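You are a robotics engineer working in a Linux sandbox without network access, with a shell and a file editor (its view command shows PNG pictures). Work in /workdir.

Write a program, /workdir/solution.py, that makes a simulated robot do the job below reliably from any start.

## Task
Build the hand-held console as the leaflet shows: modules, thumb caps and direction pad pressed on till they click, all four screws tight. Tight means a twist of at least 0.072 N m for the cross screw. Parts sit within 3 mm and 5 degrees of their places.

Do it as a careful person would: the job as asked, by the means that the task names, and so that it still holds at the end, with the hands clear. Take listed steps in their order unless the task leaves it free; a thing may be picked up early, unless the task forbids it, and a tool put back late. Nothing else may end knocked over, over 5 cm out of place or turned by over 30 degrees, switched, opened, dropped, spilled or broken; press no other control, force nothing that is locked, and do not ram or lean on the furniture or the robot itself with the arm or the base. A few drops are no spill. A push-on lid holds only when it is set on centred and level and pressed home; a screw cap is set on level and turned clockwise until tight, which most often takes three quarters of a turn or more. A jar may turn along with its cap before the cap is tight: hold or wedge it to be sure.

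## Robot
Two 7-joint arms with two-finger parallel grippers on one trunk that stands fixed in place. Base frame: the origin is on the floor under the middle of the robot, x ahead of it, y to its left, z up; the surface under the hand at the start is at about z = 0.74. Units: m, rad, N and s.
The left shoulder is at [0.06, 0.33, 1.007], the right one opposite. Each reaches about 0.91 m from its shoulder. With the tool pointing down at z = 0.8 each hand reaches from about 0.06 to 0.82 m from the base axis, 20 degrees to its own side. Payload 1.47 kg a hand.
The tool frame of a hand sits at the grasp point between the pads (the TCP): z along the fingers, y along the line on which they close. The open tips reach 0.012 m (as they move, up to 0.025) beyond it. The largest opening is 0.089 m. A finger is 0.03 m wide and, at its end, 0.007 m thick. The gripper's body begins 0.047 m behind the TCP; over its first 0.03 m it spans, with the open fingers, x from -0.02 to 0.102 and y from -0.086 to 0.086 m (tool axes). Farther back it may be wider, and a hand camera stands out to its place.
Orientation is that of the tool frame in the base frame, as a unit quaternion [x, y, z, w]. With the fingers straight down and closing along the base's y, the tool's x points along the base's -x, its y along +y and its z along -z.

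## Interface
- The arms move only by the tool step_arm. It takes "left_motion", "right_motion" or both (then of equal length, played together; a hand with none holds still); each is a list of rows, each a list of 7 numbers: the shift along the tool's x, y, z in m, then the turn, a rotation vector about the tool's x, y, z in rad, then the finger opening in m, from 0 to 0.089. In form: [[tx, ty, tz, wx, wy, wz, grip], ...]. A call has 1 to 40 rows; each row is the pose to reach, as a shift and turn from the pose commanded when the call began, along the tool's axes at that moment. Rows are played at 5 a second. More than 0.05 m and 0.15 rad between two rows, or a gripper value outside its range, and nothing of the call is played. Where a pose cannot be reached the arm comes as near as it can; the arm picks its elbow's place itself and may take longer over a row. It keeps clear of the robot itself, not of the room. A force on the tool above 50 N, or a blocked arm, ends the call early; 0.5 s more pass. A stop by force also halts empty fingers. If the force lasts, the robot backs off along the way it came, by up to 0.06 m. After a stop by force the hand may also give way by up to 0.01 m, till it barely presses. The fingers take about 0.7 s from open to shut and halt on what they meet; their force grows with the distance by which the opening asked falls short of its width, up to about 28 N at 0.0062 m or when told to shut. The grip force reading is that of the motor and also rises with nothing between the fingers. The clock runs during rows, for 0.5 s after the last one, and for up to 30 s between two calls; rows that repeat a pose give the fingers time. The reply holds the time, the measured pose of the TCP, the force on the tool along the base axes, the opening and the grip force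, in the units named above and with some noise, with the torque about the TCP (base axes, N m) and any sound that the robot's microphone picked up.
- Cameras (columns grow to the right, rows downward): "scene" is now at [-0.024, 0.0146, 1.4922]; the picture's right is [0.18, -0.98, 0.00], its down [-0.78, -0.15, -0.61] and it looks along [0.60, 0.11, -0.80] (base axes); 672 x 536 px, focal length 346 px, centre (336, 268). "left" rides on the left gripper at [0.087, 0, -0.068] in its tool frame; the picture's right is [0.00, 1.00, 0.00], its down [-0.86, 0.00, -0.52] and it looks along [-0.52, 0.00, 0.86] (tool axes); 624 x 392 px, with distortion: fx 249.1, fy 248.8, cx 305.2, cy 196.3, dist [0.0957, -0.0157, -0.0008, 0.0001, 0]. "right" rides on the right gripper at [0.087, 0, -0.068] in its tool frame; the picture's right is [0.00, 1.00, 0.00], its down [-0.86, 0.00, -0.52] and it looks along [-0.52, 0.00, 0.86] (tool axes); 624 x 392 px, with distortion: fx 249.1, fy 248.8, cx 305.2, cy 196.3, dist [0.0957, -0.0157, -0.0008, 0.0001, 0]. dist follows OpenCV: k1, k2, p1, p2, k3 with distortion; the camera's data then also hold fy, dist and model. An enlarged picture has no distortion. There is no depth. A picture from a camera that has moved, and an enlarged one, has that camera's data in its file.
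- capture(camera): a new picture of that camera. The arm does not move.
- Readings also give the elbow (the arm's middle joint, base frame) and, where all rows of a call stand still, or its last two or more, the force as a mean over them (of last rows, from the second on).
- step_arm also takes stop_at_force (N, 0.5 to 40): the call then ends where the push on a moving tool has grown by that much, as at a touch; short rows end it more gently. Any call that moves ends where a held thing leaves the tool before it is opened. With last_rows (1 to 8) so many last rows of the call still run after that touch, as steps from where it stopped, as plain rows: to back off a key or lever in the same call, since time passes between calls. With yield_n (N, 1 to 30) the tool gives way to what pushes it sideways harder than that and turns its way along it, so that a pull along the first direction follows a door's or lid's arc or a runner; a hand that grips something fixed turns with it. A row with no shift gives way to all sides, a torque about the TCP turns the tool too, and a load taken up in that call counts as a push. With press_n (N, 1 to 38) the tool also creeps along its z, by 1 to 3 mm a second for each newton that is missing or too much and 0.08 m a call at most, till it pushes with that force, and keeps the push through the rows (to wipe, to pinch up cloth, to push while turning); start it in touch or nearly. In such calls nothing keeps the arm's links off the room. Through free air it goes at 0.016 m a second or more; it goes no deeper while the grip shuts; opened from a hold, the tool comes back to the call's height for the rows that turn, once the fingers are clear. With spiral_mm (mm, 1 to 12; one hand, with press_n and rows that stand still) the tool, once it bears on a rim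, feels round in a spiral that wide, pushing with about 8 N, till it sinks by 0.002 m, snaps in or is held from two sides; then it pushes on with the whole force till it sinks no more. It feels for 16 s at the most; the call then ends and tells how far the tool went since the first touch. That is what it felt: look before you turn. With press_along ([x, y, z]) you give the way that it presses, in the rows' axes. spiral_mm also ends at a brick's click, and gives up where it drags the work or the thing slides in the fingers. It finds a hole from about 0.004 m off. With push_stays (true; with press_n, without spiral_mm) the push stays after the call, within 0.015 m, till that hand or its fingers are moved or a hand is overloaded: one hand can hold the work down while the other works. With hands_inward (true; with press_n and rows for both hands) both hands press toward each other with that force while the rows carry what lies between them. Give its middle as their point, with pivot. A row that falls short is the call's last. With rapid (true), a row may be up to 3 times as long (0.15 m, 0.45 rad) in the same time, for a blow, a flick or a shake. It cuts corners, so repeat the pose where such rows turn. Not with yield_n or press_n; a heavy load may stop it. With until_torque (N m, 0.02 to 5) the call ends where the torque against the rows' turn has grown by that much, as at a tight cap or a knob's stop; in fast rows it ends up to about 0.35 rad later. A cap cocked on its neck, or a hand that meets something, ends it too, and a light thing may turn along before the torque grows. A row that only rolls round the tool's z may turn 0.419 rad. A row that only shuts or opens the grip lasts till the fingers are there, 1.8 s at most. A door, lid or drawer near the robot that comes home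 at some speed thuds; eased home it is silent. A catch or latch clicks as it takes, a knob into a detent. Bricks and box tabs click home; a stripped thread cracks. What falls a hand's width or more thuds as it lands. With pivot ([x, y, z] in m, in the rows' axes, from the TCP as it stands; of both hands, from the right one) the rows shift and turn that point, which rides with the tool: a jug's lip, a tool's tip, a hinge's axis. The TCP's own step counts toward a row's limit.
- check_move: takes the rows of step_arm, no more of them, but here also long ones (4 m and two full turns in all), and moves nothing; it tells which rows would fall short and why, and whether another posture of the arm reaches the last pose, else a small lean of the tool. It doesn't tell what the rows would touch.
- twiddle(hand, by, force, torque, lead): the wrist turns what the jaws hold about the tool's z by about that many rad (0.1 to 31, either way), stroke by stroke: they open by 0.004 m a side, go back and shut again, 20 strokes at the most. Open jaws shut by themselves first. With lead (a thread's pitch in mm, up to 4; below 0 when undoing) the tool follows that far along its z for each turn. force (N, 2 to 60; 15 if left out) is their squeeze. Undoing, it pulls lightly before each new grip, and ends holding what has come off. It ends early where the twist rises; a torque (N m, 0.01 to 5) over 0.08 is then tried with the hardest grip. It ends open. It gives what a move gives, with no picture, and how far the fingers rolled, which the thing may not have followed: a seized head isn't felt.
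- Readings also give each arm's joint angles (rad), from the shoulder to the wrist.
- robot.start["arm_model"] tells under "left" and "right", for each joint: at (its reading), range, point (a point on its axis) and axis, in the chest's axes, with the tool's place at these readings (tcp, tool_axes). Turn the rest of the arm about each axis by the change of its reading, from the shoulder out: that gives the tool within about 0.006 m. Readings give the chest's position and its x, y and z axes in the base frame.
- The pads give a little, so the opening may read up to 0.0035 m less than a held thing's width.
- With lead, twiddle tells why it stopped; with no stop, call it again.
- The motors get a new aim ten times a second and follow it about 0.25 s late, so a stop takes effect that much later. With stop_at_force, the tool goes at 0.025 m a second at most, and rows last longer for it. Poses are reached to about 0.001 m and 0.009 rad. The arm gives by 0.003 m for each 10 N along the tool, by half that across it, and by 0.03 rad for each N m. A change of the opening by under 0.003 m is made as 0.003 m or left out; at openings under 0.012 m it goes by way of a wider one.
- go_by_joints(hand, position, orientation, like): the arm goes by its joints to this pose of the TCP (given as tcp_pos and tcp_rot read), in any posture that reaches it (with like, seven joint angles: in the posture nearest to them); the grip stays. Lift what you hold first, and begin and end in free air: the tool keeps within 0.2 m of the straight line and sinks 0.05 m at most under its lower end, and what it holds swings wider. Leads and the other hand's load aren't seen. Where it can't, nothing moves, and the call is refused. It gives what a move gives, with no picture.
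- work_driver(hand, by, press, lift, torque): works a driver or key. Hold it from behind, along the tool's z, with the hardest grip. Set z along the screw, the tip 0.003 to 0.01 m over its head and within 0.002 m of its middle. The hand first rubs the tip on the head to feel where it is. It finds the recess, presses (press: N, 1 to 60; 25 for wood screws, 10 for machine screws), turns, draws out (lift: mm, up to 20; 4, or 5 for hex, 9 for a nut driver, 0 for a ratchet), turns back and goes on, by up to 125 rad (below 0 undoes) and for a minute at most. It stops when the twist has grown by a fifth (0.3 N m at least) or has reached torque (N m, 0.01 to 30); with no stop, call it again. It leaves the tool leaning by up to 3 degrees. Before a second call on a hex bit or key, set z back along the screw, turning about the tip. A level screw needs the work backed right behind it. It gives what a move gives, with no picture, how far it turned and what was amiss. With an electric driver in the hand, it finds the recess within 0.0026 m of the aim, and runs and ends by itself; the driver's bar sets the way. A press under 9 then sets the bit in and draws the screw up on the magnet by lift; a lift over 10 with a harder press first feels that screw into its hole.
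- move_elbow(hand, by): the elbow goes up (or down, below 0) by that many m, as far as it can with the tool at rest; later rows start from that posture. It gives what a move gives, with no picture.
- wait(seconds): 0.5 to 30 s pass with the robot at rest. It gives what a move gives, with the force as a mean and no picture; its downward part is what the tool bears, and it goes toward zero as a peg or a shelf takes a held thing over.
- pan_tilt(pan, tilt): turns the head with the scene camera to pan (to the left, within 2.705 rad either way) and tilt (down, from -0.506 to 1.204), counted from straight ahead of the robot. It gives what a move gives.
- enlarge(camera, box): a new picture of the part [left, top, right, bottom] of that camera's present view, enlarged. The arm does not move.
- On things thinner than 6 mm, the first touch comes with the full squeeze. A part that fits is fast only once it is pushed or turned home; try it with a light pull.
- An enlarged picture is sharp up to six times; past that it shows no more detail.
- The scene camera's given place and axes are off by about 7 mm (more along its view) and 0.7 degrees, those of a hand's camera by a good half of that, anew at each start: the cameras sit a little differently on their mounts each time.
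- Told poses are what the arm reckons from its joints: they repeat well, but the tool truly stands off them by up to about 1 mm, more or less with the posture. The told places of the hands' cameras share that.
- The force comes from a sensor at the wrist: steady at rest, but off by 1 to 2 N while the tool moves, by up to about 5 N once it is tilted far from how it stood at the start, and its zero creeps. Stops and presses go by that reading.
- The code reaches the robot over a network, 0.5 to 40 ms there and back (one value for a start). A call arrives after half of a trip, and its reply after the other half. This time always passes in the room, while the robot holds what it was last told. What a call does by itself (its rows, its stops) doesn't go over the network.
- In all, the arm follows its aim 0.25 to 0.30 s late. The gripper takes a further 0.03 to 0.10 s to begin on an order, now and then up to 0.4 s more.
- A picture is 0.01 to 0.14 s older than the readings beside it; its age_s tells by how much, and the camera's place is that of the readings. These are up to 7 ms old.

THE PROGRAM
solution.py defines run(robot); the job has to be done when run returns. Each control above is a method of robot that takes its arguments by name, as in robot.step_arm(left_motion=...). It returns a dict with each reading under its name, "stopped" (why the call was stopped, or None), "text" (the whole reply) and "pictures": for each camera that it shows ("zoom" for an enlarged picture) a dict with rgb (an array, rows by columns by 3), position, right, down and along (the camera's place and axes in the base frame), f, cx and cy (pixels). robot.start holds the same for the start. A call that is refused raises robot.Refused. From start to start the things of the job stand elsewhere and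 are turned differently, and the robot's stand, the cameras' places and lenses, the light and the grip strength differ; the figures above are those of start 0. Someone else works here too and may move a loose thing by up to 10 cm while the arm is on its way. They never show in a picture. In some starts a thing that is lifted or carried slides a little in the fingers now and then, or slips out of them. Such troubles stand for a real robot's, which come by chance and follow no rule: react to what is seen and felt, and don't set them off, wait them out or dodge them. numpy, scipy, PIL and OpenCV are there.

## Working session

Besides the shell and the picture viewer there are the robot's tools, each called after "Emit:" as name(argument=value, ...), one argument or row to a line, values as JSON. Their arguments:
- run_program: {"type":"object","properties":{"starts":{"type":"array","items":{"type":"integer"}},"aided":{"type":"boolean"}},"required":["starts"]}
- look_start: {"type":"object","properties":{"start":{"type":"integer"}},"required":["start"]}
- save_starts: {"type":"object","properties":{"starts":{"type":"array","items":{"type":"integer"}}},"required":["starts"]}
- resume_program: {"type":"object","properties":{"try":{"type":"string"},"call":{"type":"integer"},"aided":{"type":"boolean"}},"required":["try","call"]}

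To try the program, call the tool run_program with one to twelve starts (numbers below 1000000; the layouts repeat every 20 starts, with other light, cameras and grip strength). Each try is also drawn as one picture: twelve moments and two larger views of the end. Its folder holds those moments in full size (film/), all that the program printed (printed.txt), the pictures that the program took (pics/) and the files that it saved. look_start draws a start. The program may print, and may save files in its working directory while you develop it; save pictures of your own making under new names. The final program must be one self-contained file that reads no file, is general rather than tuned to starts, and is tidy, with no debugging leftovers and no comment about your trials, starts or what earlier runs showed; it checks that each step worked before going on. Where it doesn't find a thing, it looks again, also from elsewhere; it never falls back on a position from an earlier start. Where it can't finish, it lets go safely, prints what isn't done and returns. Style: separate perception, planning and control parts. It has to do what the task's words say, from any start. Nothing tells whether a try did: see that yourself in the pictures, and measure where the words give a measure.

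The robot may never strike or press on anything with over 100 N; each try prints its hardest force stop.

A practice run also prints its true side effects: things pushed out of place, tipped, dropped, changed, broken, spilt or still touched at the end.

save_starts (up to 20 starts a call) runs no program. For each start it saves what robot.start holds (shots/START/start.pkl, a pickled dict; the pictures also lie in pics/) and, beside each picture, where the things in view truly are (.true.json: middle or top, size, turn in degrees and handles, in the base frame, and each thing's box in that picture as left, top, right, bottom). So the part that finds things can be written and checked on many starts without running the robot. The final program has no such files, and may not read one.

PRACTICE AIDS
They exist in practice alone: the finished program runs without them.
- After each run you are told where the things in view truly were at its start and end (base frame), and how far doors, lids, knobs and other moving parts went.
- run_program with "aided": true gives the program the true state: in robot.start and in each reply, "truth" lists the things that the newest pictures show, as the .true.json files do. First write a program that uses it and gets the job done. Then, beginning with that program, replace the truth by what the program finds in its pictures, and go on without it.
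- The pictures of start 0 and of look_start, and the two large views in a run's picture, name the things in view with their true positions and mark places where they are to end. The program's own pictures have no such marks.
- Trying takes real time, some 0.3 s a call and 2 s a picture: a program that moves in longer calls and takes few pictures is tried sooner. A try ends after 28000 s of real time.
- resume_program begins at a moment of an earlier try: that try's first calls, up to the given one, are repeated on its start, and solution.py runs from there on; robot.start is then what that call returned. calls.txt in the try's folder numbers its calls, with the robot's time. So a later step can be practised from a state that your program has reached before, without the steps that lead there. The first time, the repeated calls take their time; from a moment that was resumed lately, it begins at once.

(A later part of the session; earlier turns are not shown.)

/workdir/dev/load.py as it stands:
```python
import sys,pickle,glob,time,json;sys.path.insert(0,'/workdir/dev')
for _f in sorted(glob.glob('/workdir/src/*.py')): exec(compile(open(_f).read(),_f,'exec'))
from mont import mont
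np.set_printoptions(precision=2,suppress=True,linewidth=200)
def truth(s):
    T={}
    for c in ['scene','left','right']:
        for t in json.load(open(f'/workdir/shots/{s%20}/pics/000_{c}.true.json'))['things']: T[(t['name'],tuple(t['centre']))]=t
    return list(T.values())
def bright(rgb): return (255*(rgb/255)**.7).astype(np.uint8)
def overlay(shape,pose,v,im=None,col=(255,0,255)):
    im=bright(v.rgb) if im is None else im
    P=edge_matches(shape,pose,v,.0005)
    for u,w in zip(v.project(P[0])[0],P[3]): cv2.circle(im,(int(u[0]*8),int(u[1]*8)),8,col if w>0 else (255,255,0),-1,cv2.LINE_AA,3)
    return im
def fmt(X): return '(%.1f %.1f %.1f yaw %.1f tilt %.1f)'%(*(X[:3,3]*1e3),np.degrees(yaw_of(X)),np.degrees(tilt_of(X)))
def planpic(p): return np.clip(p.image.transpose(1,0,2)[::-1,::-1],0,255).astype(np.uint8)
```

```bash
cd /workdir && cat src/c_vision.py; cat dev/off.py; cat dev/fv.py; cat dev/harness.py | head -150
```

```text
# ======================================================================== perception: pictures and edges

FEWEST_EDGES = 20


def disc(diameter):
    size = max(1, int(diameter)) | 1
    return cv2.getStructuringElement(cv2.MORPH_ELLIPSE, (size, size))


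class View:
    """One picture without distortion, with the place of its camera."""

    def __init__(self, picture, mount=None, covers=()):
        axes = Rotation.from_matrix(np.c_[picture["right"], picture["down"], picture["along"]]).as_matrix()
        self.told = frame(axes, picture["position"])
        self.mount = np.eye(4) if mount is None else mount
        self.focal = float(picture["f"])
        self.centre = np.array([picture["cx"], picture["cy"]]) - 0.5
        self.rgb = np.asarray(picture["rgb"])
        gain = 120.0 / np.clip(np.percentile(self.rgb, 70), 60, 200)
        self.image = cv2.GaussianBlur(np.sqrt(self.rgb.astype(np.float32) * np.float32(255 * gain)), (0, 0), 0.9)
        self.covers = list(covers)
        change = np.linalg.norm(self.image[:, 2:] - self.image[:, :-2], axis=2) / 2
        self.grain = float(np.percentile(change, 30))

    @property
    def camera(self):
        return self.told @ self.mount

    @property
    def eye(self):
        return self.camera[:3, 3]

    def project(self, points):
        local = apply(inverse(self.camera), points)
        depth = np.maximum(local[..., 2], 1e-3)
        return local[..., :2] / depth[..., None] * self.focal + self.centre, depth

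    def on_plane(self, pixels, height):
        pixels = np.asarray(pixels, float)
        rays = np.concatenate([(pixels - self.centre) / self.focal, np.ones_like(pixels[..., :1])], axis=-1)
        rays = rays @ self.camera[:3, :3].T
        return self.eye + rays * ((height - self.eye[2]) / rays[..., 2:])

    def inside(self, pixels, margin=4):
        rows, columns = self.image.shape[:2]
        return np.all((pixels >= margin) & (pixels <= [columns - 1 - margin, rows - 1 - margin]), axis=-1)

    def sample(self, pixels, image=None):
        pixels = np.asarray(pixels, np.float32)
        grid = pixels.reshape(pixels.shape[0], -1, 2)
        values = cv2.remap(self.image if image is None else image, grid, None, cv2.INTER_LINEAR,
                           borderMode=cv2.BORDER_REPLICATE)
        return values.reshape(pixels.shape[:-1] + (-1,))

    def masked(self, pixels):
        """Which pixels show the robot's own fingers."""
        if not self.covers:
            return np.zeros(pixels.shape[:-1], bool)
        mask = np.zeros(self.image.shape[:2], np.uint8)
        signs = np.array(list(itertools.product((-1, 1), (-1, 1), (0, 1))))
        for solids, pose in self.covers:
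            for x, y, hx, hy, bottom, top, _ in solids:
                corners = [x, y, bottom] + signs * [hx, hy, top - bottom]
                outline = np.clip(self.project(apply(pose, corners))[0], -2e4, 2e4).astype(np.int32)
                cv2.fillConvexPoly(mask, cv2.convexHull(outline), 255)
        return self.sample(pixels, cv2.dilate(mask, np.ones((9, 9), np.uint8)))[..., 0] > 0


class Plan:
    """The pictures redrawn from above on a level plane: rows run along y, columns along x."""

    def __init__(self, views, low, high, height, step):
        self.low, self.step, self.height, self.eye = np.array(low, float), step, height, views[0].eye
        xs, ys = (np.arange(a, b + step / 2, step) for a, b in zip(low, high))
        self.points = np.stack([*np.meshgrid(xs, ys), np.full((len(ys), len(xs)), height)], axis=-1)
        total = np.zeros(self.points.shape, np.float32)
        weight = np.zeros(self.points.shape[:2], np.float32)
        for view in views:
            pixels, depth = view.project(self.points)
            rows, columns = view.image.shape[:2]
            inward = np.minimum(pixels, [columns - 1, rows - 1] - pixels).min(axis=-1)
            share = np.clip(inward, 0, 40).astype(np.float32)
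            if not share.any():
                continue
            spread = 0.45 * step * view.focal / np.median(depth)
            image = cv2.GaussianBlur(view.image, (0, 0), spread) if spread > 0.8 else view.image
            share *= ~view.masked(pixels)
            total += view.sample(pixels, image) * share[..., None]
            weight += share
        self.valid = cv2.erode((weight > 0).astype(np.uint8), np.ones((3, 3), np.uint8)) > 0
        self.image = total / np.maximum(weight, 1e-6)[..., None]

    def cells(self, points):
        cells = np.round((np.asarray(points)[..., :2] - self.low) / self.step).astype(int)
        return np.clip(cells[..., 1], 0, self.valid.shape[0] - 1), np.clip(cells[..., 0], 0, self.valid.shape[1] - 1)

    def covered_by(self, shape, pose, margin):
        """The cells that a part hides from the camera."""
        mask = np.zeros(self.valid.shape, np.uint8)
        square = np.array(list(itertools.product((-1, 1), (-1, 1))))
        ring = np.array([(np.cos(a), np.sin(a)) for a in np.arange(16) * np.pi / 8])
        for x, y, hx, hy, bottom, top, is_round in shape.solids:
            rim = (ring if is_round else square) * [hx, hy] + [x, y]
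            corners = apply(pose, [(*point, z) for point in rim for z in (0, top)])
            corners = self.eye + (corners - self.eye) * ((self.height - self.eye[2]) / (corners[:, 2:] - self.eye[2]))
            cells = np.round((corners[:, :2] - self.low) / self.step).astype(np.int32)
            cv2.fillConvexPoly(mask, cv2.convexHull(cells), 1)
        return cv2.dilate(mask, disc(2 * margin / self.step)) > 0

    def tensor(self):
        gx, gy = (cv2.Sobel(self.image, cv2.CV_32F, *order, scale=0.125) * self.valid[..., None]
                  for order in ((1, 0), (0, 1)))
        return (gx * gx).sum(axis=2), (gy * gy).sum(axis=2), (gx * gy).sum(axis=2)

    def directions(self):
        """Edge directions as doubled angles, of length 1 at a clear edge and 0 on a plain surface."""
        xx, yy, xy = self.tensor()
        floor = max(2.5, 4 * np.sqrt(np.percentile((xx + yy)[self.valid], 30))) if self.valid.any() else 1.0
        thin = cv2.GaussianBlur(xx + yy, (0, 0), 1.0) * 0.5
        field = np.dstack([xx - yy, 2 * xy]) / (0.5 * (xx + yy) + thin + floor ** 2)[..., None]
        return field[..., 0] + 1j * field[..., 1]


def search(shape, views, low, high, base, step, yaws, count=3):
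    """The level poses between two corners at which the shape's edges agree best with the pictures."""
    top = shape.seen == ALWAYS
    levels = np.round(shape.points[:, 2] / (1.5 * step)).astype(int)
    margin = int(shape.radius / step) + 3
    low, high = np.array(low, float), np.array(high, float)
    fields = {level: Plan(views, low - margin * step, high + margin * step,
                          base + shape.points[top & (levels == level), 2].mean(), step).directions()
              for level in set(levels[top])}
    rows, columns = np.array(next(iter(fields.values())).shape) - 2 * margin
    fields = {level: np.ascontiguousarray(field.astype(np.complex64)) for level, field in fields.items()}
    weights = shape.weights[top] / shape.weights[top].sum()
    angles = np.arctan2(shape.normals[top, 1], shape.normals[top, 0])
    scores = np.empty((len(yaws), rows, columns), np.float32)
    for score, yaw in zip(scores, yaws):
        cells = np.round(apply(turn_z(yaw), shape.points[top])[:, :2] / step).astype(int) + margin
        total = np.zeros((rows, columns), np.complex64)
        for (i, j), level, factor in zip(cells, levels[top], weights * np.exp(-2j * (angles + yaw))):
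            total += np.complex64(factor) * fields[level][j:j + rows, i:i + columns]
        score[:] = total.real
    found = []
    near = max(2, int(0.25 * shape.size[:2].min() / step))
    for _ in range(count):
        k, j, i = np.unravel_index(np.argmax(scores), scores.shape)
        if scores[k, j, i] <= 0:
            break
        found.append((float(scores[k, j, i]), flat(*(low + step * np.array([i, j])), base, yaws[k])))
        alike = np.abs(wrap(np.array(yaws) - yaws[k], shape.period or 1e-6)) < 0.6
        scores[alike, max(0, j - near):j + near + 1, max(0, i - near):i + near + 1] = -1
    return found


def edge_matches(shape, pose, view, reach, blockers=()):
    """Looks across each visible edge point for the edge in the picture.

    Returns the points, the direction in which a point's shift changes its miss, the misses, the weights
    (zero where no edge shows) and the weight of all points that ought to show.
    """
    points, tangents, visible = shape.edges(pose, view.eye)
    pixels, depth = view.project(points)
    visible = visible & view.inside(pixels)
    for solids, place in [(shape.shields, pose), *view.covers, *blockers]:
        if visible.any() and len(solids):
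            visible[visible] = ~hidden(points[visible], view.eye, solids, place)
    if not visible.any():
        return np.zeros((0, 3)), np.zeros((0, 3)), np.zeros(0), np.zeros(0), 0.0
    points, pixels, depth = points[visible], pixels[visible], depth[visible]
    along = unit(view.project(points + 1e-4 * tangents[visible])[0] - pixels)
    across = np.c_[-along[:, 1], along[:, 0]]
    span = max(2, int(np.ceil(reach * view.focal / np.median(depth))))
    steps = np.arange(-span - 1, span + 2)
    grid = (pixels[:, None, None] + steps[:, None, None] * across[:, None, None]
            + np.array([-2.0, 0.0, 2.0])[:, None] * along[:, None, None])
    strip = view.sample(grid)
    profile = strip.mean(axis=2)
    lengthwise = np.linalg.norm(strip[:, 2:-2, 2] - strip[:, 2:-2, 0], axis=2) / 4
    change = np.linalg.norm(profile[:, 2:] - profile[:, :-2], axis=2) / 2
    before, peak, after = change[:, :-2], change[:, 1:-1], change[:, 2:]
    floor = max(1.2, 1.8 * view.grain)
    crest = (peak >= before) & (peak >= after) & (lengthwise < 0.45 * peak)
    merit = np.sqrt(peak) * np.exp(-0.8 * (steps[2:-2] / span) ** 2) * crest
    best = np.arange(len(points)), np.argmax(merit, axis=1)
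    bend = np.minimum(before[best] - 2 * peak[best] + after[best], -1e-6)
    offset = steps[2:-2][best[1]] + np.clip(0.5 * (before[best] - after[best]) / bend, -0.5, 0.5)
    clear = (merit[best] > 0) * np.clip(peak[best] / floor - 1, 0, 1)
    slope = np.c_[across, -np.sum(across * (pixels - view.centre), axis=1) / view.focal]
    weights = shape.weights[visible]
    return points, slope @ view.camera[:3, :3].T, offset * depth / view.focal, weights * clear, float(weights.sum())


class Fit:
    """A fitted pose, the share and the amount of the expected edges that agree with it, and its covariance."""

    def __init__(self, pose, quality, support, covariance):
        self.pose, self.quality, self.support, self.covariance = pose, quality, support, covariance


def fit(shape, pose, views, spread, reaches, blockers=()):
    """Moves the shape onto its edges. `spread` is the doubt about the pose, along and about its own axes."""
    start, stiffness = pose, 1 / np.array(spread, float) ** 2
    pixel = min(np.linalg.norm(view.eye - pose[:3, 3]) / view.focal for view in views)
    for reach in reaches:
        found = [edge_matches(shape, pose, view, reach, blockers) for view in views]
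        points, slopes, misses, weights = (np.concatenate([f[k] for f in found]) for k in range(4))
        slopes, arms = slopes @ pose[:3, :3], apply(inverse(pose), points)
        jacobian = np.c_[slopes, np.cross(arms, slopes)]
        scale = max(reach / 3, 0.6 * pixel)
        gone, change = untwist(inverse(start) @ pose), np.zeros(6)
        for _ in range(6):
            robust = weights / (1 + ((misses - jacobian @ change) / scale) ** 2) / (2 * scale) ** 2
            normal = (jacobian.T * robust) @ jacobian + np.diag(stiffness)
            change = np.linalg.solve(normal, (jacobian.T * robust) @ misses - stiffness * gone)
        pose = pose @ twist(change)
    tolerance = max(0.3 * MM, 1.0 * pixel)
    found = [edge_matches(shape, pose, view, 1.5 * tolerance, blockers) for view in views]
    agree = sum(float(np.sum(f[3] * (np.abs(f[2]) < tolerance))) for f in found)
    return Fit(pose, agree / max(sum(f[4] for f in found), FEWEST_EDGES), agree, np.linalg.inv(normal))


def camera_mount(sightings):
    """How a hand's camera truly sits against its told place, from fits of one still part seen from many sides.

    A sighting is the told camera frame, the mount assumed so far and the fit. Returns the mount, the part's
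    pose and how far each sighting is left from it.
    """
    told = [sighting[0] for sighting in sightings]
    seen = [inverse(camera @ mount) @ result.pose for camera, mount, result in sightings]
    posture = np.diag([0.3 * MM] * 3 + [0.0015] * 3) ** 2
    weights = [np.linalg.cholesky(np.linalg.inv(result.covariance + posture)).T for _, _, result in sightings]
    start = sightings[0][2].pose

    def gaps(unknown):
        part = start @ twist(unknown[6:])
        return [untwist(inverse(camera @ twist(unknown[:6]) @ local) @ part) for camera, local in zip(told, seen)]

    def misses(unknown):
        scaled = [weight @ gap for weight, gap in zip(weights, gaps(unknown))]
        return np.concatenate([*scaled, unknown[:6] / ([0.005] * 3 + [0.008] * 3)])

    unknown = least_squares(misses, np.zeros(12), x_scale=0.001, loss="soft_l1").x
    return twist(unknown[:6]), start @ twist(unknown[6:]), [np.linalg.norm(gap[:3]) for gap in gaps(unknown)]


def head_mount(landmarks):
    """How the head camera truly sits. A landmark is its told frame, a point in its own axes and that point's true place."""
    def misses(unknown):
        gaps = [np.cross(unit(seen), apply(inverse(told @ twist(unknown)), place)) / 0.002 for told, seen, place in landmarks]
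        return np.concatenate([*(gap / (1 + gap @ gap / 4) ** 0.25 for gap in gaps), unknown / ([0.007] * 3 + [0.01] * 3)])
    return twist(least_squares(misses, np.zeros(6), x_scale=0.001).x)
# offline: shop = load_shop('058_start38', 3)
import sys; ARG=sys.argv[1:]; sys.argv=['x']; exec(open('/workdir/dev/fv.py').read())
def load_shop(run,k):
    class U(pickle.Unpickler):
        def persistent_load(s,p):
            return None if p[0]=='robot' else SHAPES[p[1]] if p[0]=='shape' else globals()[p[1]] if p[0]=='class' else Survey([View(x,*p[2:]) for x in p[1]],BENCH)
    return U(open(glob.glob(f'/workdir/runs/{run}*/ck_{k}.pkl')[0],'rb')).load()[1]
exec(open('/workdir/dev/load.py').read())
from PIL import Image
import os
SHAPES = {s.name + ('*' if isinstance(s, Turned) else ''): s for s in list(globals().values()) if isinstance(s, Shape)}
def load_fits(run):
    run=glob.glob(f'/workdir/runs/{run}*')[0]
    F=pickle.load(open(run+'/fits.pkl','rb'));files=sorted(glob.glob(run+'/pics/*.png'))
    index={}
    for f in files:
        j=json.load(open(f[:-4]+'.json'))
        j=j.get('camera',j) if isinstance(j.get('camera'),dict) else j
        index.setdefault((tuple(np.round(j['position'],4)),round(j['cx'],1),round(j['cy'],1)),[]).append(f)
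    def views(entry):
        out=[]
        for n,p,m,c in entry[4]:
            fs=index[(tuple(np.round(p['position'],4)),round(p['cx'],1),round(p['cy'],1))]
            v=View(dict(p,rgb=np.array(Image.open(fs[-1]).convert('RGB'))),m,c);v.n=n;out.append(v)
        return out
    return F,views
def last_with(F,n): return [e for e in F if any(v[0]==n for v in e[4])]
if __name__=='__main__' and len(sys.argv)>2:
    F,views=load_fits(sys.argv[1]);ims=[]
    for n in map(int,sys.argv[2:]):
        E=last_with(F,n);v=[v for v in views(E[-1]) if v.n==n][0];im=None
        for k,(name,e) in enumerate({e[1]:e for e in E}.items()):
            sh,X=SHAPES[name],e[2]
            if isinstance(sh,Lying): sh,X=sh.body,X@sh.own
            im=overlay(sh,X,v,im,[(255,0,255),(0,255,0),(0,128,255)][k%3])
        cv2.putText(im,str(n),(5,20),0,.6,(255,255,0),2);ims.append(im)
    mont(ims,'/workdir/pics/m.png',2 if len(ims)<5 else 3,1 if len(ims)<5 else .8)


# ---------------- dev harness
import sys, glob, pickle, time, traceback, os, re
np.set_printoptions(precision=2, suppress=True, linewidth=220)
_LOG = open('log.txt', 'w', buffering=1)
_print = print
def print(*a):
    _print(*a, file=_LOG)
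    if not str(a[0]).startswith(('short by', 'gauge', 'crown', 'seated', 'tug', 'head at', 'driven', 'twists')): _SAID.append(' '.join(map(str, a)))
_SAID = []
def log(*a): _print(*a, file=_LOG)
def fmt(X): return '(%.1f %.1f %.1f yaw %.1f tilt %.1f)' % (*(X[:3, 3] * 1e3), np.degrees(yaw_of(X)), np.degrees(tilt_of(X)))
SHAPES = {s.name + ('*' if isinstance(s, Turned) else ''): s for s in globals().values() if isinstance(s, Shape)}
class Spy:
    def __init__(s, r, n=0): s.r = r; s.n = n; s.start = r.start; s.Refused = r.Refused; s.t = time.time(); s.truth = {}; s.pics = 0
    def __getattr__(s, name):
        f = getattr(s.r, name)
        def call(**k):
            t = time.time()
            try: o = f(**k)
            except s.Refused as e: log('  REFUSED', name, e); s.n += COUNT_REFUSED; raise
            s.n += 1
            for x in o.get('truth', []) or []: s.truth.setdefault(x['name'], []).append(x)
            if name in ('enlarge', 'capture'):
                for p in o['pictures'].values(): p['n'] = s.n
                return o
            side = k.get('hand') or ('left' if 'left_motion' in k else 'right')
            rows = k.get(side + '_motion'); rest = {a: b for a, b in k.items() if not a.endswith('motion') and a not in ('hand', 'position', 'orientation', 'like')}
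            extra = ' | '.join(l for l in o['text'].split('\n') if l.strip() and not re.match(r'(time|left_|right_|chest|head pan|truth|left joints allow|right joints allow)', l))
            R = Rotation.from_quat(o[side + '_tcp_rot']).as_matrix()
            log('  #%d t%.0f r%.1f %s %s' % (s.n, o['time'], time.time() - t, name[:4], side[0]), '%dx%s' % (len(rows), np.array(rows[-1]) * 1e3) if rows else np.array(o[side + '_joint angles']), rest or '',
                'p', np.array(o[side + '_tcp_pos']) * 1e3, 'F', np.array(o[side + '_force']), 'M', np.array(o[side + '_moment']) * 1e3, 'w%.1f g%.0f' % (o[side + '_grip_width'] * 1e3, o[side + '_grasp_force']), extra[:400], 'STOP:' + o['stopped'] if o.get('stopped') else '')
            return o
        return call
COUNT_REFUSED = 1
_view = View.__init__
def _vinit(s, picture, *a, **k): _view(s, picture, *a, **k); s.n = picture.get('n', 0); s.picture = picture
View.__init__ = _vinit
_FITS = []
_T0 = time.time()
def _show(x): return x.name if isinstance(x, Shape) else x.side if isinstance(x, Hand) else x.shape.name if isinstance(x, (Step, Found)) else fmt(x) if getattr(x, 'shape', 0) == (4, 4) else ('way %.2f %s' % (x.cost, x.hand.side if x.hand else '') + (' w%.0f slant %.2f' % (x.grip.width * 1e3, x.grip.slant) if x.grip else '') + (' to ' + fmt(x.goal) if x.goal is not None else '')) if isinstance(x, Way) else ''
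def _wrap(C, name):
    f = getattr(C, name)
    def g(s, *a, **k):
        if C is not Planner: log('>', name, *map(_show, a), '[%.0fs]' % (time.time() - _T0))
        r = f(s, *a, **k)
        if C is Planner and getattr(a[1], 'clutter', 0) is not None: log('>', name, _show(r))
        return r
    setattr(C, name, g)
for _C in (Workshop, Lookout, Handler, Fitter, Fastener):
    for _n in [n for n in vars(_C) if n[0] != '_' and n not in ('use', 'snaps', 'clicked', 'photograph_seat', 'holder', 'tip_height', 'persist', 'tasks', 'fitting', 'driver_back', 'work_through', 'hover_over') and not n.startswith('sight') and callable(getattr(_C, n))]: _wrap(_C, _n)
_wrap(Planner, 'to_seat'); _wrap(Planner, 'to_relay')
_depth = [0]
def _spyfit(name):
    f = globals()[name]
    def g(shape, *a, **k):
        _depth[0] += 1
        try: r = f(shape, *a, **k)
        finally: _depth[0] -= 1
        if _depth[0] == 0:
            views = next(x for x in a if isinstance(x, list) and x and isinstance(x[0], View))
            rating, res = (r[0] if r else (0, None)) if isinstance(r, list) else r if isinstance(r, tuple) else (-1, r)
            if res is not None and len(views[0].covers):
                log('   ', name, shape.name, [v.n for v in views], fmt(res.pose), 'q%.2f s%.0f' % (res.quality, res.support), 'rating %.2f' % rating if rating >= 0 else '',
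                    'moved', untwist(inverse(a[1]) @ res.pose @ inverse(a[0])) * 1e3 if name == 'held_fit' else untwist(inverse(a[0]) @ res.pose) * 1e3 if getattr(a[0], 'shape', 0) == (4, 4) else '')
                if len(views[0].covers): _FITS.append((name, [n for n, x in SHAPES.items() if x is shape][0], res.pose, a[0] if getattr(a[0], 'shape', 0) == (4, 4) else None, [(v.n, {k: x for k, x in v.picture.items() if k != 'rgb'}, v.mount, v.covers) for v in views]))
        return r
    globals()[name] = g
for _n in ('fit', 'settle_fit', 'track', 'best_turn', 'recognise', 'held_fit', 'seated_fit'): _spyfit(_n)
_bf = blade_fit
def blade_fit(pose, views, doubt, swinging):
    _depth[0] += 1
    try: r = _bf(pose, views, doubt, swinging)
    finally: _depth[0] -= 1
    log('    blade_fit', [v.n for v in views], 'q%.2f c%.2f' % (r.quality, tip_contrast(r.pose, views)), 'tip moved', apply(inverse(pose) @ r.pose, (0, 0, DRIVER_TIP)) * 1e3 + [0, 0, 103.3])
    _FITS.append(('blade', 'blade*', r.pose, pose, [(v.n, {k: x for k, x in v.picture.items() if k != 'rgb'}, v.mount, v.covers) for v in views]))
    return r
_cm = camera_mount
def camera_mount(s):
    r = _cm(s); log('    mount', untwist(r[0]) * 1e3, fmt(r[1]), np.array(r[2]) * 1e3); return r
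_hm = head_mount
def head_mount(l):
    r = _hm(l); log('    head', untwist(r) * 1e3, len(l)); return r
class _P(pickle.Pickler):
    def persistent_id(s, o):
        if isinstance(o, Spy): return ('robot',)
        if isinstance(o, Shape): return ('shape', [n for n, x in SHAPES.items() if x is o][0])
        if isinstance(o, Survey): return ('survey', [v.picture for v in o.views], o.views[0].mount)
        if isinstance(o, type) and o.__name__ in globals() and globals()[o.__name__] is o and o.__module__ == Workshop.__module__: return ('class', o.__name__)
def checkpoint(shop, tag):
    with open('ck_%s.pkl' % tag, 'wb') as f: _P(f).dump((shop.robot.n, shop))
    log('CHECKPOINT', tag, 'call', shop.robot.n)
def restore(robot, path):
    spy = Spy(robot)
    class U(pickle.Unpickler):
        def persistent_load(s, p):
            return spy if p[0] == 'robot' else SHAPES[p[1]] if p[0] == 'shape' else globals()[p[1]] if p[0] == 'class' else Survey([View(x, *p[2:]) for x in p[1]], BENCH)
    spy.n, shop = U(open(path, 'rb')).load()
    return shop
def resume(robot, path, n=None):
    shop = restore(robot, glob.glob('/workdir/runs/' + path)[0])
    if n: shop.robot.n = n
    if not hasattr(shop, 'handler'):
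        shop.handler = Handler(shop.planner, shop.lookout)
        shop.fitter = Fitter(shop.console, shop.planner, shop.lookout, shop.handler)
        shop.fastener = Fastener(shop.hands, shop.console, shop.planner, shop.lookout, shop.handler)
    if not hasattr(shop.lookout, 'landmarks'): shop.lookout.landmarks = []; shop.lookout.room.half_width = 0.225
    for h in shop.hands:
        if not hasattr(h.arm, 'barred'): a = h.arm; a.barred = []; a.posts = np.array([a.shoulder, a.shoulder * [1, -1, 1], a.shoulder * [-1, 0, 1]])[:, :2]
    if not hasattr(shop.fitter, 'snaps_before'): shop.fitter.snaps_before = {}; shop.fastener.begun = set()
    if 'left_tcp_pos' in robot.start:
        for h in shop.hands: h.note(robot.start); h.centre, h.moves = h.reading, 1
    return shop
def go(shop, first=0, last=99):
    tasks = shop.tasks(); persist = Workshop.persist
    def logged(s, action, arguments):
        k = next((k for k, t in enumerate(tasks) if t[1] == action and t[2] == arguments), None)
        if k is not None: log('TASK', k, tasks[k][0])
        ok = persist(s, action, arguments)
        if k is not None and ok: checkpoint(s, k)
        return ok
    Workshop.persist = logged
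    rest = shop.work_through(tasks[first:last + 1])
    print('FAILED ' + rest[0][0] if rest else 'DONE')
    Workshop.persist = persist
    if last == 99: shop.stand_down()
def run(robot):
    try: main(robot)
    except Exception: log(traceback.format_exc()); _SAID.append(" < ".join(f.name for f in traceback.extract_tb(sys.exc_info()[2])[::-1] if f.name != "g") + " " + repr(sys.exc_info()[1]))
    pickle.dump(_FITS, open('fits.pkl', 'wb'))
    _print('\n'.join(_SAID)[-1500:])
```

```bash
cd /workdir && ./sm 059_start46 | cut -c1-900; echo; ./sm 059_start25 | cut -c1-700 | tail -3; echo; ./sm 059_start40 | cut -c1-700 | tail -8; echo;  ./sm 059_start43 | cut -c1-700 | tail -8
```

```text
1:T 0 lay out the back shell;ck 118
124:T 1 speaker;sb 0.21;seat -0.42 0.14 0.33 0.86;ck 157
174:T 2 speaker;sb -0.16;seat 0.74 -0.02 0.08 0.92;ck 203
231:T 3 battery;sb 0.72;seat 0.06 0.81 0.24 0.86;ck 319
349:T 4 main board;sb 0.22;seat -0.44 -0.12 -0.45 0.84;ck 365
401:T 5 amplifier module;432:!the amplifier module has slid in the fingers;443:!the amplifier module slipped out of the fingers;seat 1.06 1.26 -0.68 0.39;511:!the fingers met something beside the amplifier module;550:!the hand met something on its way down;594:!the amplifier module is no longer where it was;

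274:T 4 main board;sb 0.15;seat 0.43 -0.32 -0.28 0.86;ck 278
323:T 5 amplifier module;sb -0.26;seat 0.13 0.01 0.01 0.99;ck 338
386:T 6 processor module;417:!the processor module slipped out of the fingers;seat 0.21 1.75 -0.44 0.34;533:!no processor module is to be seen;615:!no processor module is to be seen;697:!no processor module is to be seen;779:!no processor module is to be seen;

298:T 5 amplifier module;333:!the amplifier module has slid in the fingers;sb 4.45;sb 0.05;seat -0.11 -0.05 0.71 0.98;ck 350
415:T 6 processor module;sb 2.62;seat -0.34 -0.04 -0.19 0.95;ck 406
481:T 7 screen;sb 0.06;seat 0.26 0.47 0.26 0.92;ck 449
530:T 8 front shell;sb 3.38;seat -0.06 -0.48 0.82 0.91;ck 494
578:T 9 screw;626:!the screw slipped out of the fingers;g -0.31;sb -0.39;seat 0.25 0.28 0.42 0.87;ck 642
723:T 10 screw;g -0.07;sb -0.36;seat 0.98 -0.59 0.61 0.95;ck 694
788:T 11 screw;g 0.240;sb -0.62;seat 0.63 0.5 0.77 0.92;ck 796
903:T 12 screw;995:!no screw is to be seen;1099:!no screw is to be seen;1195:!no screw is to be seen;1297:!no screw is to be seen;1398:!no screw is to be seen;

458:T 7 screen;sb -0.08;seat 0.47 -0.33 -0.19 0.95;ck 445
511:T 8 front shell;sb 2.87;seat -0.53 -0.87 0.42 0.93;ck 489
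559:T 9 screw;597:!the screw slipped out of the fingers;g 0.124;sb 0.14;seat -0.57 0.39 0.12 0.95;ck 596
677:T 10 screw;g 0.663;sb 1.17;seat 0.07 0.16 0.05 0.91;ck 695
789:T 11 screw;g -0.40;sb 0.13;seat -0.17 -0.07 0.52 0.9;ck 748
855:T 12 screw;898:!the screw slipped out of the fingers;g 0.813;sb -0.05;seat -0.26 -0.55 0.82 0.89;ck 884
993:T 13 tighten;head 7.2;driven True 0.5 [ -0.11 0.48 177.71];ck 984
1096:T 14 tighten;1101:!the screwdriver does not reach the screw;1107:!the screwdriver slipped out of the fingers;1130:!no hand reaches the screwdriver;1175:!no hand reaches the screwdriver;1221:!no hand reaches the screwdriver;
```

```bash
cd /workdir && ./ln 059_start46 401 640 200 | cut -c1-200 | head -150
```

```text
TASK 5 fit the amplifier module
> install amplifier module [525s]
> bring amplifier module [525s]
> fetch amplifier module [525s]
> find amplifier module [525s]
> find_on_bench amplifier module [525s]
> candidates amplifier module [525s]
> inspect amplifier module (566.3 -297.3 739.9 yaw 144.1 tilt 0.1) [526s]
 #366 t429 go_b r [0.23 0.1 -0.04 2.42 -0.66 0.45 1.41] p [522.9 -263.5 835.5] F [0. 0. 0.4] M [10. 0. 0.] w88.4 g0 
 recognise amplifier module [367, 368] (567.1 -297.0 738.5 yaw 144.0 tilt 0.2) q0.96 s207 rating 0.96 moved 
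 best_turn amplifier module [369] (567.1 -297.3 738.5 yaw 144.0 tilt 0.2) q1.00 s108 rating 1.00 moved [-0.18 0.17 -0.05 1.06 0.42 0.08]
> to_seat way 1.78 right w7 slant 0.00 to (361.1 23.7 754.3 yaw -94.7 tilt 0.1)
> pick amplifier module way 1.78 right w7 slant 0.00 to (361.1 23.7 754.3 yaw -94.7 tilt 0.1) [531s]
 #370 t431 step r 4x[0.24 3.14 17.44 2.78 -372.22 -5.6 18.9] p [526.2 -269.6 819.7] F [0.2 -0.1 0.1] M [10. 40. 0.] w18.7 g0 
 track amplifier module [371] (567.0 -297.5 738.6 yaw 144.0 tilt 0.1) q0.94 s101 moved [-0.07 0.29 0.19 0.79 -2.18 0.71]
 #372 t432 step r 1x[0.04 -0.03 -12.57 0. 0. 0. 18.9] p [525.5 -269.8 831.9] F [-0.2 0.1 0.1] M [0. -20. 0.] w18.7 g0 
 #373 t433 step r 2x[50.65 0.34 0.19 -2.98 -6.29 -0.07 18.9] p [566.5 -299.9 832.] F [0.1 -0.1 0.1] M [0. 20. 0.] w18.7 g0 
 #374 t435 step r 5x[0.12 -0.18 40.34 0.28 -0.33 -0.93 18.9] sf5 p [566.9 -299.8 791.7] F [0.2 0.1 0.2] M [0. 30. 0.] w18.7 g0 
 settle_fit amplifier module [371, 375] (567.1 -297.6 739.0 yaw 144.2 tilt 0.2) q0.82 s149 moved [-0.14 0.04 0.32 3.09 3. 3.3]
 settle_fit amplifier module [375] (567.3 -297.1 738.8 yaw 144.3 tilt 0.3) q0.95 s71 moved [0.16 -0.59 -0.21 1.48 0.49 1.25]
 #376 t436 step r 2x[0.15 0.28 -0.24 -2.44 3.84 -5.28 18.9] sf6 p [567.1 -299.8 792.1] F [0.1 -0.1 0.1] M [10. 20. 10.] w18.7 g0 
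 #377 t439 step r 12x[-0.02 0.04 17.93 -0.27 0.5 -0.16 18.9] sf3.5 p [566.5 -299.5 774.5] F [0.1 -0.1 0.2] M [20. 10. 10.] w18.7 g0 
 #378 t440 step r 9x[-0. -0.01 3.5 0. 0. 0. 18.9] sf1.5 p [566.6 -299.4 773.6] F [0.1 0. 0.5] M [0. 30. 0.] w18.7 g0 STOP3
 #379 t441 step r 2x[0 18.9] p [566.6 -299.4 773.6] F [0.1 0. 0.4] M [0. 40. 0.] w18.7 g0 
 #380 t443 step r 4x[0 0.] p [566.7 -300.4 773.8] F [0.2 0.1 0.2] M [0. 20. 0.] w6.8 g28 
 #381 t444 step r 4x[-0.01 0.02 -6. 0. 0. 0. 0.] sf8 p [566.5 -300.1 779.8] F [0. -0.1 0.] M [30. 10. 0.] w6.8 g28 
 #382 t446 step r 5x[-0.1 0.15 -60.19 0. 0. 0. 0.] p [566.4 -299.9 839.5] F [0.1 0. 0.1] M [10. 20. 0.] w6.8 g28 
> offer right amplifier module (33.1 4.0 15.8 yaw -0.0) [540s]
 #383 t448 go_b r [0.7 0.04 0.08 2.4 -0.01 0.7 -0.71] p [360.5 -35.7 839.3] F [0.2 0.1 -0.1] M [-10. 40. 0.] w6.8 g28 
 held_fit amplifier module [384] (356.8 -35.1 804.8 yaw -94.3 tilt 0.1) q0.96 s55 moved [0.94 0.2 0.46 -1.87 0.06 -5.17]
 track main board [385, 386] (364.4 57.1 751.6 yaw -95.0 tilt 0.2) q0.88 s208 moved [-0.43 0.53 0.11 -1.59 2.31 -3.95]
setback: the amplifier module has slid in the fingers
> take_stock [544s]
> clear_hands [544s]
> look_over_bench [544s]
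 #387 t450 go_b r [0.04 -0.34 -0. 2.56 -0.01 0.93 -0.09] p [406.3 -317.5 910.8] F [0.2 0.1 0.1] M [-20. 40. 0.] w6.8 g29 
 #388 t452 go_b r [-0.51 0.01 -0.09 1.99 -0. 1.14 0.6] p [451.4 -598.6 980.9] F [0.1 0. 0.] M [-10. 20. 0.] w6.8 g28 
 #389 t454 pan_ r [-0.51 0.01 -0.09 1.99 -0. 1.14 0.6] {'pan': 0.1, 'tilt': 0.88} p [451.4 -598.6 980.9] F [0.2 0. 0.] M [0. 40. 0.] w6.8 g28 
 head [4.65 2.91 10.56 -8.73 7.14 1.95] 6
> find_console [557s]
 #399 t459 go_b r [0.1 -0.6 0.01 2.7 0.02 0.86 0.24] p [389.1 -292.8 942.7] F [0.1 -0.1 0.3] M [-10. 30. 0.] w6.8 g27 
 #400 t460 go_b r [0.85 -0.25 0.03 2.62 -0.01 0.43 0.03] p [335. -1.8 906.8] F [-0.4 0.5 0.2] M [-60. -30. -10.] w0.0 g23 heard: thud | stopped (right hand): the held thing left the tool; the commande
setback: the amplifier module slipped out of the fingers
> take_stock [563s]
> clear_hands [563s]
 #401 t462 step r 2x[0 8.] p [335.7 -2.2 906.9] F [0.2 -0.1 0.4] M [-10. 50. 10.] w8.1 g0 
 #402 t463 step r 5x[0. 0. -12. 0. 0. 0. 8.] p [333.1 -5. 917.7] F [0.3 -0.1 0.5] M [-10. 70. 20.] w8.1 g0 
> look_over_bench [564s]
 #403 t464 go_b r [0.62 -0.87 0.01 2.88 -0.09 0.88 0.33] p [301.2 -173.5 939.4] F [0.1 0.1 0.7] M [-30. 60. -10.] w8.1 g0 
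 #404 t466 go_b r [-0.03 -1.23 0. 2.92 -0.03 1.28 0.15] p [267.7 -342.4 959.9] F [-0.2 0.2 0.3] M [-20. 0. -10.] w8.1 g0 
 #405 t468 go_b r [-0.81 -0.91 0. 2.73 0. 1.23 -0.12] p [234.4 -510.1 980.5] F [0.2 0. 0.1] M [10. 30. -10.] w8.1 g0 
 #406 t470 go_b r [-1.18 -0.33 -0.01 2.28 -0. 1.19 0.02] p [200.9 -679.7 1000.6] F [0.2 0.2 0.] M [-20. 30. 10.] w8.1 g0 
 #407 t471 pan_ r [-1.18 -0.34 -0.01 2.28 -0. 1.19 0.02] {'pan': 0.1, 'tilt': 0.88} p [201.2 -678.9 1000.6] F [0.2 0.2 0.2] M [-30. 30. 0.] w8.1 g0 
 head [4.65 2.91 10.56 -8.73 7.14 1.95] 6
> find_console [576s]
 #417 t475 go_b r [-0.81 -0.93 0.01 2.75 0.01 1.23 -0.13] p [232.6 -504.6 976.6] F [0.1 0. 0.1] M [0. 10. 0.] w8.1 g0 
 #418 t477 go_b r [0.01 -1.28 0.01 2.96 -0.02 1.28 0.17] p [263.5 -332.6 952.2] F [0. -0.3 0.3] M [30. -10. 10.] w8.1 g0 
 #419 t478 go_b r [0.66 -0.86 0.02 2.92 -0.08 0.82 0.33] p [294.3 -159. 928.6] F [0.2 0.1 0.4] M [-20. 40. 0.] w8.1 g0 
 #420 t480 go_b r [0.92 -0.23 -0.01 2.62 0.01 0.38 -0.] p [324.8 14.1 904.5] F [0.2 0. 0.4] M [-40. 50. 10.] w8.1 g0 
 #421 t482 step r 2x[0 89.] p [324.7 14. 904.5] F [0.2 0.1 0.4] M [-50. 50. 0.] w88.9 g0 
 track back shell [422, 423] (360.2 57.2 738.5 yaw -94.7) q0.92 s285 moved [0.05 2.37 -0.13 -0.3 0.64 4.91]
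> install amplifier module [583s]
> recheck_seat amplifier module [583s]
 #424 t484 go_b r [0.83 -0.01 -0.1 2.57 0.71 0.42 -1.47] p [362.8 -31.7 829.5] F [0.1 0.1 0.3] M [-40. 60. 10.] w88.9 g0 
 #425 t485 step r 1x[5.36 0.24 -13.59 0.55 -0.27 1.08 89.] p [362.4 -31.5 844.4] F [0. -0.1 0.2] M [0. 30. 0.] w88.9 g0 
 #428 t486 step r 3x[-68.69 -0.16 -3.74 1.3 1.72 1.3 89.] p [362.1 -96.7 823.4] F [0. 0. 0.2] M [-20. 30. 0.] w88.9 g0 
 track main board [426, 427, 429, 430] (363.9 57.3 751.3 yaw -94.6 tilt 0.6) q0.72 s170 moved [-0.36 -0.35 -0.17 -10.06 0.07 1.83]
 seated_fit amplifier module [426, 427, 429, 430] (362.4 23.1 753.4 yaw -94.9 tilt 0.6) q0.39 s170 moved [1.06 1.26 -0.68 12.67 9.29 -6.14]
seated amplifier module [1.06 1.26 -0.68 12.67 9.29 -6.14] 0.39
> bring amplifier module [592s]
> fetch amplifier module [592s]
> find amplifier module [592s]
> find_again amplifier module (340.1 8.5 874.9 yaw -130.4 tilt 20.2) [592s]
> inspect amplifier module (340.1 8.5 740.0 yaw -130.4) [592s]
 #431 t489 step r 3x[59.89 -21.25 -17.29 4.7 -0.47 -16.4 89.] p [341. -47. 861.6] F [0.4 -0.1 0.3] M [-10. 70. 30.] w88.9 g0 
 #434 t490 step r 2x[0.15 44.85 -0.42 -1.84 -1.77 4.22 89.] p [386.2 -47. 861.4] F [0.1 -0.1 0.3] M [-10. 40. 10.] w88.9 g0 
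 recognise amplifier module [432, 433, 435, 436] (363.7 31.3 737.3 yaw -94.7 tilt 2.5) q0.40 s123 rating 0.12 moved 
> search_console amplifier module [614s]
> inspect amplifier module (359.8 57.6 738.4 yaw -94.6 tilt 0.6) [614s]
 #437 t502 go_b r [0.72 -0.02 0.34 2.48 -0.59 0.5 1.34] p [306. 46.8 860.] F [0.2 0.1 0.3] M [-20. 40. -10.] w88.9 g0 
 #440 t503 step r 2x[0.26 44.87 -0.06 1.2 0.82 -0.6 89.] p [315.3 2.7 860.2] F [-0.1 -0.2 0.4] M [0. 20. -10.] w88.9 g0 
 recognise amplifier module [438, 439, 441, 442] (362.1 67.4 750.9 yaw -94.9 tilt 6.8) q0.48 s208 rating 0.14 moved 
> inspect amplifier module (366.0 135.4 738.4 yaw -94.6 tilt 0.6) [645s]
 #443 t520 go_b r [0.86 -0.64 0.04 2.86 -0.49 0.94 1.42] p [287.3 -167.9 896.6] F [0. -0.1 0.3] M [0. 10. -10.] w88.9 g0 
 #444 t521 go_b r [0.26 -1.15 -0.01 2.96 -0.28 1.3 0.88] p [258.2 -338.5 931.] F [-0.1 -0.1 0.3] M [30. -10. 0.] w88.9 g0 
 #445 t523 go_b r [-0.72 -0.87 0.01 2.75 -0.12 1.23 0.2] p [230.1 -509.1 966.3] F [0. -0.2 0.2] M [30. 0. -10.] w88.9 g0 
 #446 t524 go_b r [-1.18 -0.33 -0.01 2.27 -0. 1.2 0.01] p [200.5 -679.8 1001.] F [0.2 0.1 0.2] M [-10. 20. -10.] w88.9 g0 
 #447 t527 go_b l [-0.58 -0.67 0. 2.72 0.21 1.18 -1.14] p [295.6 434.3 929.7] F [0.1 -0.4 0.6] M [80. -10. -20.] w88.9 g0 
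 #448 t529 go_b l [0.21 -0.1 0.02 2.5 0.47 0.9 -2.16] p [392.8 185.3 858.1] F [-0.2 -0.6 0.5] M [100. -50. -30.] w88.9 g0 
 #451 t530 step l 2x[0.08 44.87 0.05 -1.15 -0.61 -0.27 89.] p [353.2 207.5 858.4] F [-0.2 -0.2 0.5] M [50. -50. -10.] w88.9 g0 
 recognise amplifier module [449, 450, 452, 453] (421.5 136.8 752.0 yaw 100.6 tilt 6.8) q0.52 s126 rating 0.52 moved 
 best_turn amplifier module [454, 449, 450, 452, 453] (422.2 136.5 751.3 yaw 100.4 tilt 8.1) q0.56 s198 rating 0.56 moved [-0.39 -0.54 -0.77 -20.39 13.96 -3.23]
> to_seat way 45.39 left w7 slant 0.00 to (361.3 24.2 754.1 yaw -94.6 tilt 0.6)
> look_over_bench [694s]
 #455 t547 go_b l [-0.63 -0.7 -0.03 2.74 0.18 1.21 -1.19] p [276.2 445.5 929.2] F [-0.1 -0.4 0.1] M [70. -20. -20.] w88.9 g0 
 #456 t549 go_b l [-1.2 -0.33 0. 2.28 0. 1.19 0.01] p [199.8 682.1 999.9] F [-0.1 -0.6 0.4] M [100. -20. -20.] w88.9 g0 
 #457 t550 pan_ r [-1.18 -0.33 -0.01 2.28 -0. 1.2 0.01] {'pan': 0.1, 'tilt': 0.88} p [201. -679.3 1001.] F [0.2 0. 0.1] M [-10. 20. 0.] w88.9 g0 
 head [4.65 2.91 10.56 -8.73 7.14 1.95] 6
> to_relay way 57.14 right w24 slant 0.00 to (488.0 60.0 740.0 yaw -150.0)
> pick amplifier module way 45.39 left w7 slant 0.00 to (361.3 24.2 754.1 yaw -94.6 tilt 0.6) [712s]
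 #467 t555 go_b l [-0.39 -0.77 0.01 2.85 -0.05 0.99 -0.44] p [300.3 434.8 912.2] F [-0.3 -0.5 0.3] M [80. -50. -20.] w88.9 g0 
 #468 t556 go_b l [0.38 -0.14 0.03 2.7 -0.12 0.45 -0.87] p [402.9 185.8 825.9] F [-0.1 -0.6 0.3] M [70. -20. 10.] w88.9 g0 
 #469 t558 step l 2x[0 18.9] p [402.2 187.1 825.8] F [-0.1 -0.3 0.4] M [40. -10. -10.] w18.5 g0 
 settle_fit amplifier module [470] (424.0 136.2 748.7 yaw 100.6 tilt 8.9) q0.86 s93 moved [-0.62 -1.39 -2.78 -12.82 3.05 5.04]
 #471 t558 step l 1x[0.23 -1.12 -7.87 0. 0. 0. 18.9] p [402.6 187.1 833.5] F [-0.4 -0.4 0.6] M [60. -60. 0.] w18.5 g0 
 #472 t559 step l 2x[51.49 -4.14 1.95 10.08 2.64 -4.02 18.9] p [416.5 137. 834.] F [-0.4 -0.5 0.5] M [60. -60. -10.] w18.5 g0 
 #473 t561 step l 4x[-1.02 5.08 33.36 0.48 0.61 -0.32 18.9] sf5 p [415.4 136.9 799.5] F [-0.2 -0.5 0.2] M [100. -30. 10.] w18.5 g0 
 settle_fit amplifier module [470, 474] (423.9 136.0 749.1 yaw 100.6 tilt 8.8) q0.91 s163 moved [-0.15 0.11 0.4 2.35 5.51 1.12]
 settle_fit amplifier module [474] (423.8 136.2 748.8 yaw 100.8 tilt 8.8) q0.90 s66 moved [0.22 0.11 -0.27 -0.3 0.13 2.67]
 #475 t564 step l 12x[-0.4 2.47 17.42 -2.59 4.44 -2.88 18.9] sf3.5 p [416. 136.5 787.7] F [-0.2 -0.3 1.1] M [50. -20. -10.] w18.5 g0 STOP10
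setback: the fingers met something beside the amplifier module
> take_stock [719s]
> clear_hands [719s]
 #476 t565 step l 2x[0 26.5] p [416.1 136.5 788.] F [0.3 -0.2 1.4] M [60. -30. -10.] w26.5 g0 
 #477 t567 step l 5x[0. 0. -12. 0. 0. 0. 26.5] p [414.6 136.9 799.5] F [-0.3 -0.7 0.6] M [100. -30. 10.] w26.5 g0 
 #478 t568 step l 3x[1.3 -5.13 -34.04 0. 0. 0. 26.5] p [414.4 136.5 833.9] F [-0.2 -0.3 0.4] M [50. -10. -10.] w26.5 g0 
> look_over_bench [721s]
 #479 t569 go_b l [-0.25 -0.8 -0.01 2.85 -0.08 1.02 -0.29] p [306.7 409.5 916.8] F [-0.5 0.1 0.3] M [-10. -60. -10.] w26.5 g0 
 #480 t572 go_b l [-1.2 -0.33 0.01 2.28 0. 1.19 0.01] p [200.6 680.5 1000.] F [-0.2 -0.5 0.4] M [80. -20. 0.] w26.5 g0 
 #481 t573 pan_ r [-1.18 -0.33 -0.01 2.28 -0. 1.2 0.02] {'pan': 0.1, 'tilt': 0.88} p [201.3 -679.3 1000.9] F [0. 0. 0.1] M [10. 10. 0.] w88.9 g0 
 head [4.65 2.91 10.56 -8.73 7.14 1.95] 6
> find_console [730s]
 #491 t578 go_b l [-0.42 -0.76 -0.01 2.72 0.19 1.26 -1.03] p [296.9 392.1 951.6] F [-0.5 -0.6 0.5] M [100. -80. 20.] w26.5 g0 
 #492 t580 go_b l [0.38 -0.07 0.05 2.33 0.43 1.03 -2.07] p [392.3 101.9 903.2] F [-0.4 -0.4 0.5] M [70. -80. -20.] w26.5 g0 
 #493 t582 step l 2x[0 89.] p [392.2 102.3 903.3] F [-0.3 -0.3 0.6] M [70. -60. -20.] w88.9 g0 
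 track back shell [494, 495] (359.2 56.6 740.1 yaw -93.7 tilt 0.1) q0.75 s290 moved [0.87 1.98 1.69 -1.01 1.99 -5.28]
> install amplifier module [736s]
> recheck_seat amplifier module [736s]
> bring amplifier module [736s]
> fetch amplifier module [736s]
> find amplifier module [736s]
> find_again amplifier module (422.2 136.5 751.3 yaw 100.4 tilt 8.1) [736s]
> inspect amplifier module (422.2 136.5 740.0 yaw 100.4) [736s]
 #496 t584 step l 5x[-118.04 12.63 26.79 93.15 0.09 -233.33 89.] p [445. 189. 835.1] F [-0.1 -0.5 0.8] M [110. -40. -20.] w88.9 g0 
 recognise amplifier module [497, 498] (419.0 136.8 744.9 yaw 101.5 tilt 0.2) q0.81 s171 rating 0.81 moved 
 best_turn amplifier module [499] (419.0 136.9 745.5 yaw 101.6 tilt 0.3) q0.82 s89 rating 0.82 moved [0.09 -0.04 0.65 -1.74 -0.5 1.94]
> look_over_bench [740s]
 #500 t586 go_b l [-0.51 -0.56 -0.03 2.69 0.23 1.09 -1.09] p [322.2 435.5 918.3] F [-0.1 -0.5 0.2] M [80. -30. -10.] w88.9 g0 
 #501 t589 go_b l [-1.19 -0.33 0. 2.28 0. 1.2 0.01] p [200.1 680.1 999.6] F [-0.4 -0.6 0.5] M [90. -50. -20.] w88.9 g0 
 #502 t590 pan_ r [-1.18 -0.33 -0.01 2.28 -0. 1.2 0.02] {'pan': 0.1, 'tilt': 0.88} p [201.3 -679.3 1000.9] F [0.3 -0.1 0.1] M [20. 50. 0.] w88.9 g0 
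 head [4.65 2.91 10.56 -8.73 7.14 1.95] 6
> pick amplifier module way 7.32 left w34 slant 0.00 to (488.0 60.0 740.0 yaw -150.0) [752s]
 #512 t595 go_b l [-0.4 -0.68 0.01 2.8 0. 1.02 -0.48] p [304.5 432.5 908.6] F [-0.4 -0.6 0.3] M [90. -40. -10.] w88.9 g0 
 #513 t597 go_b l [0.38 -0.04 0.01 2.57 -0.01 0.6 -0.97] p [408.7 187.2 818.7] F [-0.5 -0.6 0.2] M [100. -90. -20.] w88.9 g0 
 #514 t600 step l 2x[0 46.] p [408.8 186.5 818.3] F [-0.6 -0.8 0.4] M [120. -90. 0.] w45.5 g0 
 track amplifier module [515] (419.1 137.7 746.7 yaw 104.9 tilt 0.4) q0.76 s81 moved [0.75 -0.28 1.17 -2.98 -5.88 57.57]
 #516 t600 step l 1x[-0. -0.05 -10.5 0. 0. 0. 46.] p [408.2 186.6 829.] F [-0.3 -0.5 0.3] M [90. -40. -10.] w45.5 g0 
 #517 t602 step l 2x[49.69 -0.54 -0.13 -1.92 -5.34 -57.98 46.] p [419. 137.5 829.9] F [-0.1 -0.6 0.6] M [90. -20. 0.] w45.5 g0 
 #518 t603 step l 4x[-0.01 -0.05 31.35 0.38 -0.68 0.87 46.] sf5 p [418.4 138.3 807.5] F [-0.3 0.1 1.5] M [80. 10. -20.] w46.0 g0 STOP4
setback: the hand met something on its way down
```

```bash
cd /workdir && python3 dev/fv.py 059_start46 384 449 454 470 499 515 && grep -h -B3 "has slid" runs/059_*/log.txt | grep -v "^--" | cut -c1-170 | grep -v "#"
```

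```text
    held_fit amplifier module [310] (322.4 -158.2 805.3 yaw -146.9 tilt 0.5) q0.88 s49  moved [  1.2    0.     0.39  -5.46  -2.13 -13.58]
    track main board [311, 312] (401.5 -107.9 752.2 yaw -147.8 tilt 0.1) q0.92 s227  moved [-1.18  0.57 -0.65 -0.76 -1.16 -2.39]
setback: the amplifier module has slid in the fingers
    held_fit amplifier module [274] (574.3 19.0 805.5 yaw -91.8 tilt 1.7) q0.73 s55  moved [  5.12   0.79   0.2   -5.36 -27.15  -5.57]
    track main board [275, 276] (576.9 105.8 752.4 yaw -92.0 tilt 0.3) q0.88 s207  moved [ 2.24 -0.03 -0.93  2.75  4.   -1.36]
setback: the amplifier module has slid in the fingers
    held_fit amplifier module [304] (335.6 -84.4 806.0 yaw -85.1 tilt 0.4) q0.86 s49  moved [ 0.67  0.16  0.27 -0.02  2.94 -4.37]
    track main board [305, 306] (325.7 7.3 751.7 yaw -84.9 tilt 0.1) q0.93 s243  moved [ 0.09 -1.63 -1.82 -1.71  1.07  2.  ]
setback: the amplifier module has slid in the fingers
    held_fit amplifier module [384] (356.8 -35.1 804.8 yaw -94.3 tilt 0.1) q0.96 s55  moved [ 0.94  0.2   0.46 -1.87  0.06 -5.17]
    track main board [385, 386] (364.4 57.1 751.6 yaw -95.0 tilt 0.2) q0.88 s208  moved [-0.43  0.53  0.11 -1.59  2.31 -3.95]
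setback: the amplifier module has slid in the fingers
    held_fit amplifier module [348] (342.0 -166.7 806.1 yaw -90.2 tilt 1.0) q0.84 s49  moved [ 0.85  0.33  0.22 -0.52 10.5   2.16]
    track main board [349, 350] (344.0 -73.4 751.3 yaw -90.0 tilt 0.1) q0.93 s244  moved [-0.28  2.44 -2.05 -0.32  0.92  2.66]
setback: the amplifier module has slid in the fingers
    held_fit amplifier module [394] (344.5 -166.6 805.7 yaw -90.0 tilt 0.4) q0.84 s49  moved [ 0.91  0.27  0.22 -2.68  7.16  1.  ]
    track main board [395, 396] (344.1 -73.5 751.3 yaw -90.0 tilt 0.2) q0.91 s213  moved [ 0.43  0.29  0.06  0.17  3.11 -1.54]
setback: the amplifier module has slid in the fingers
```

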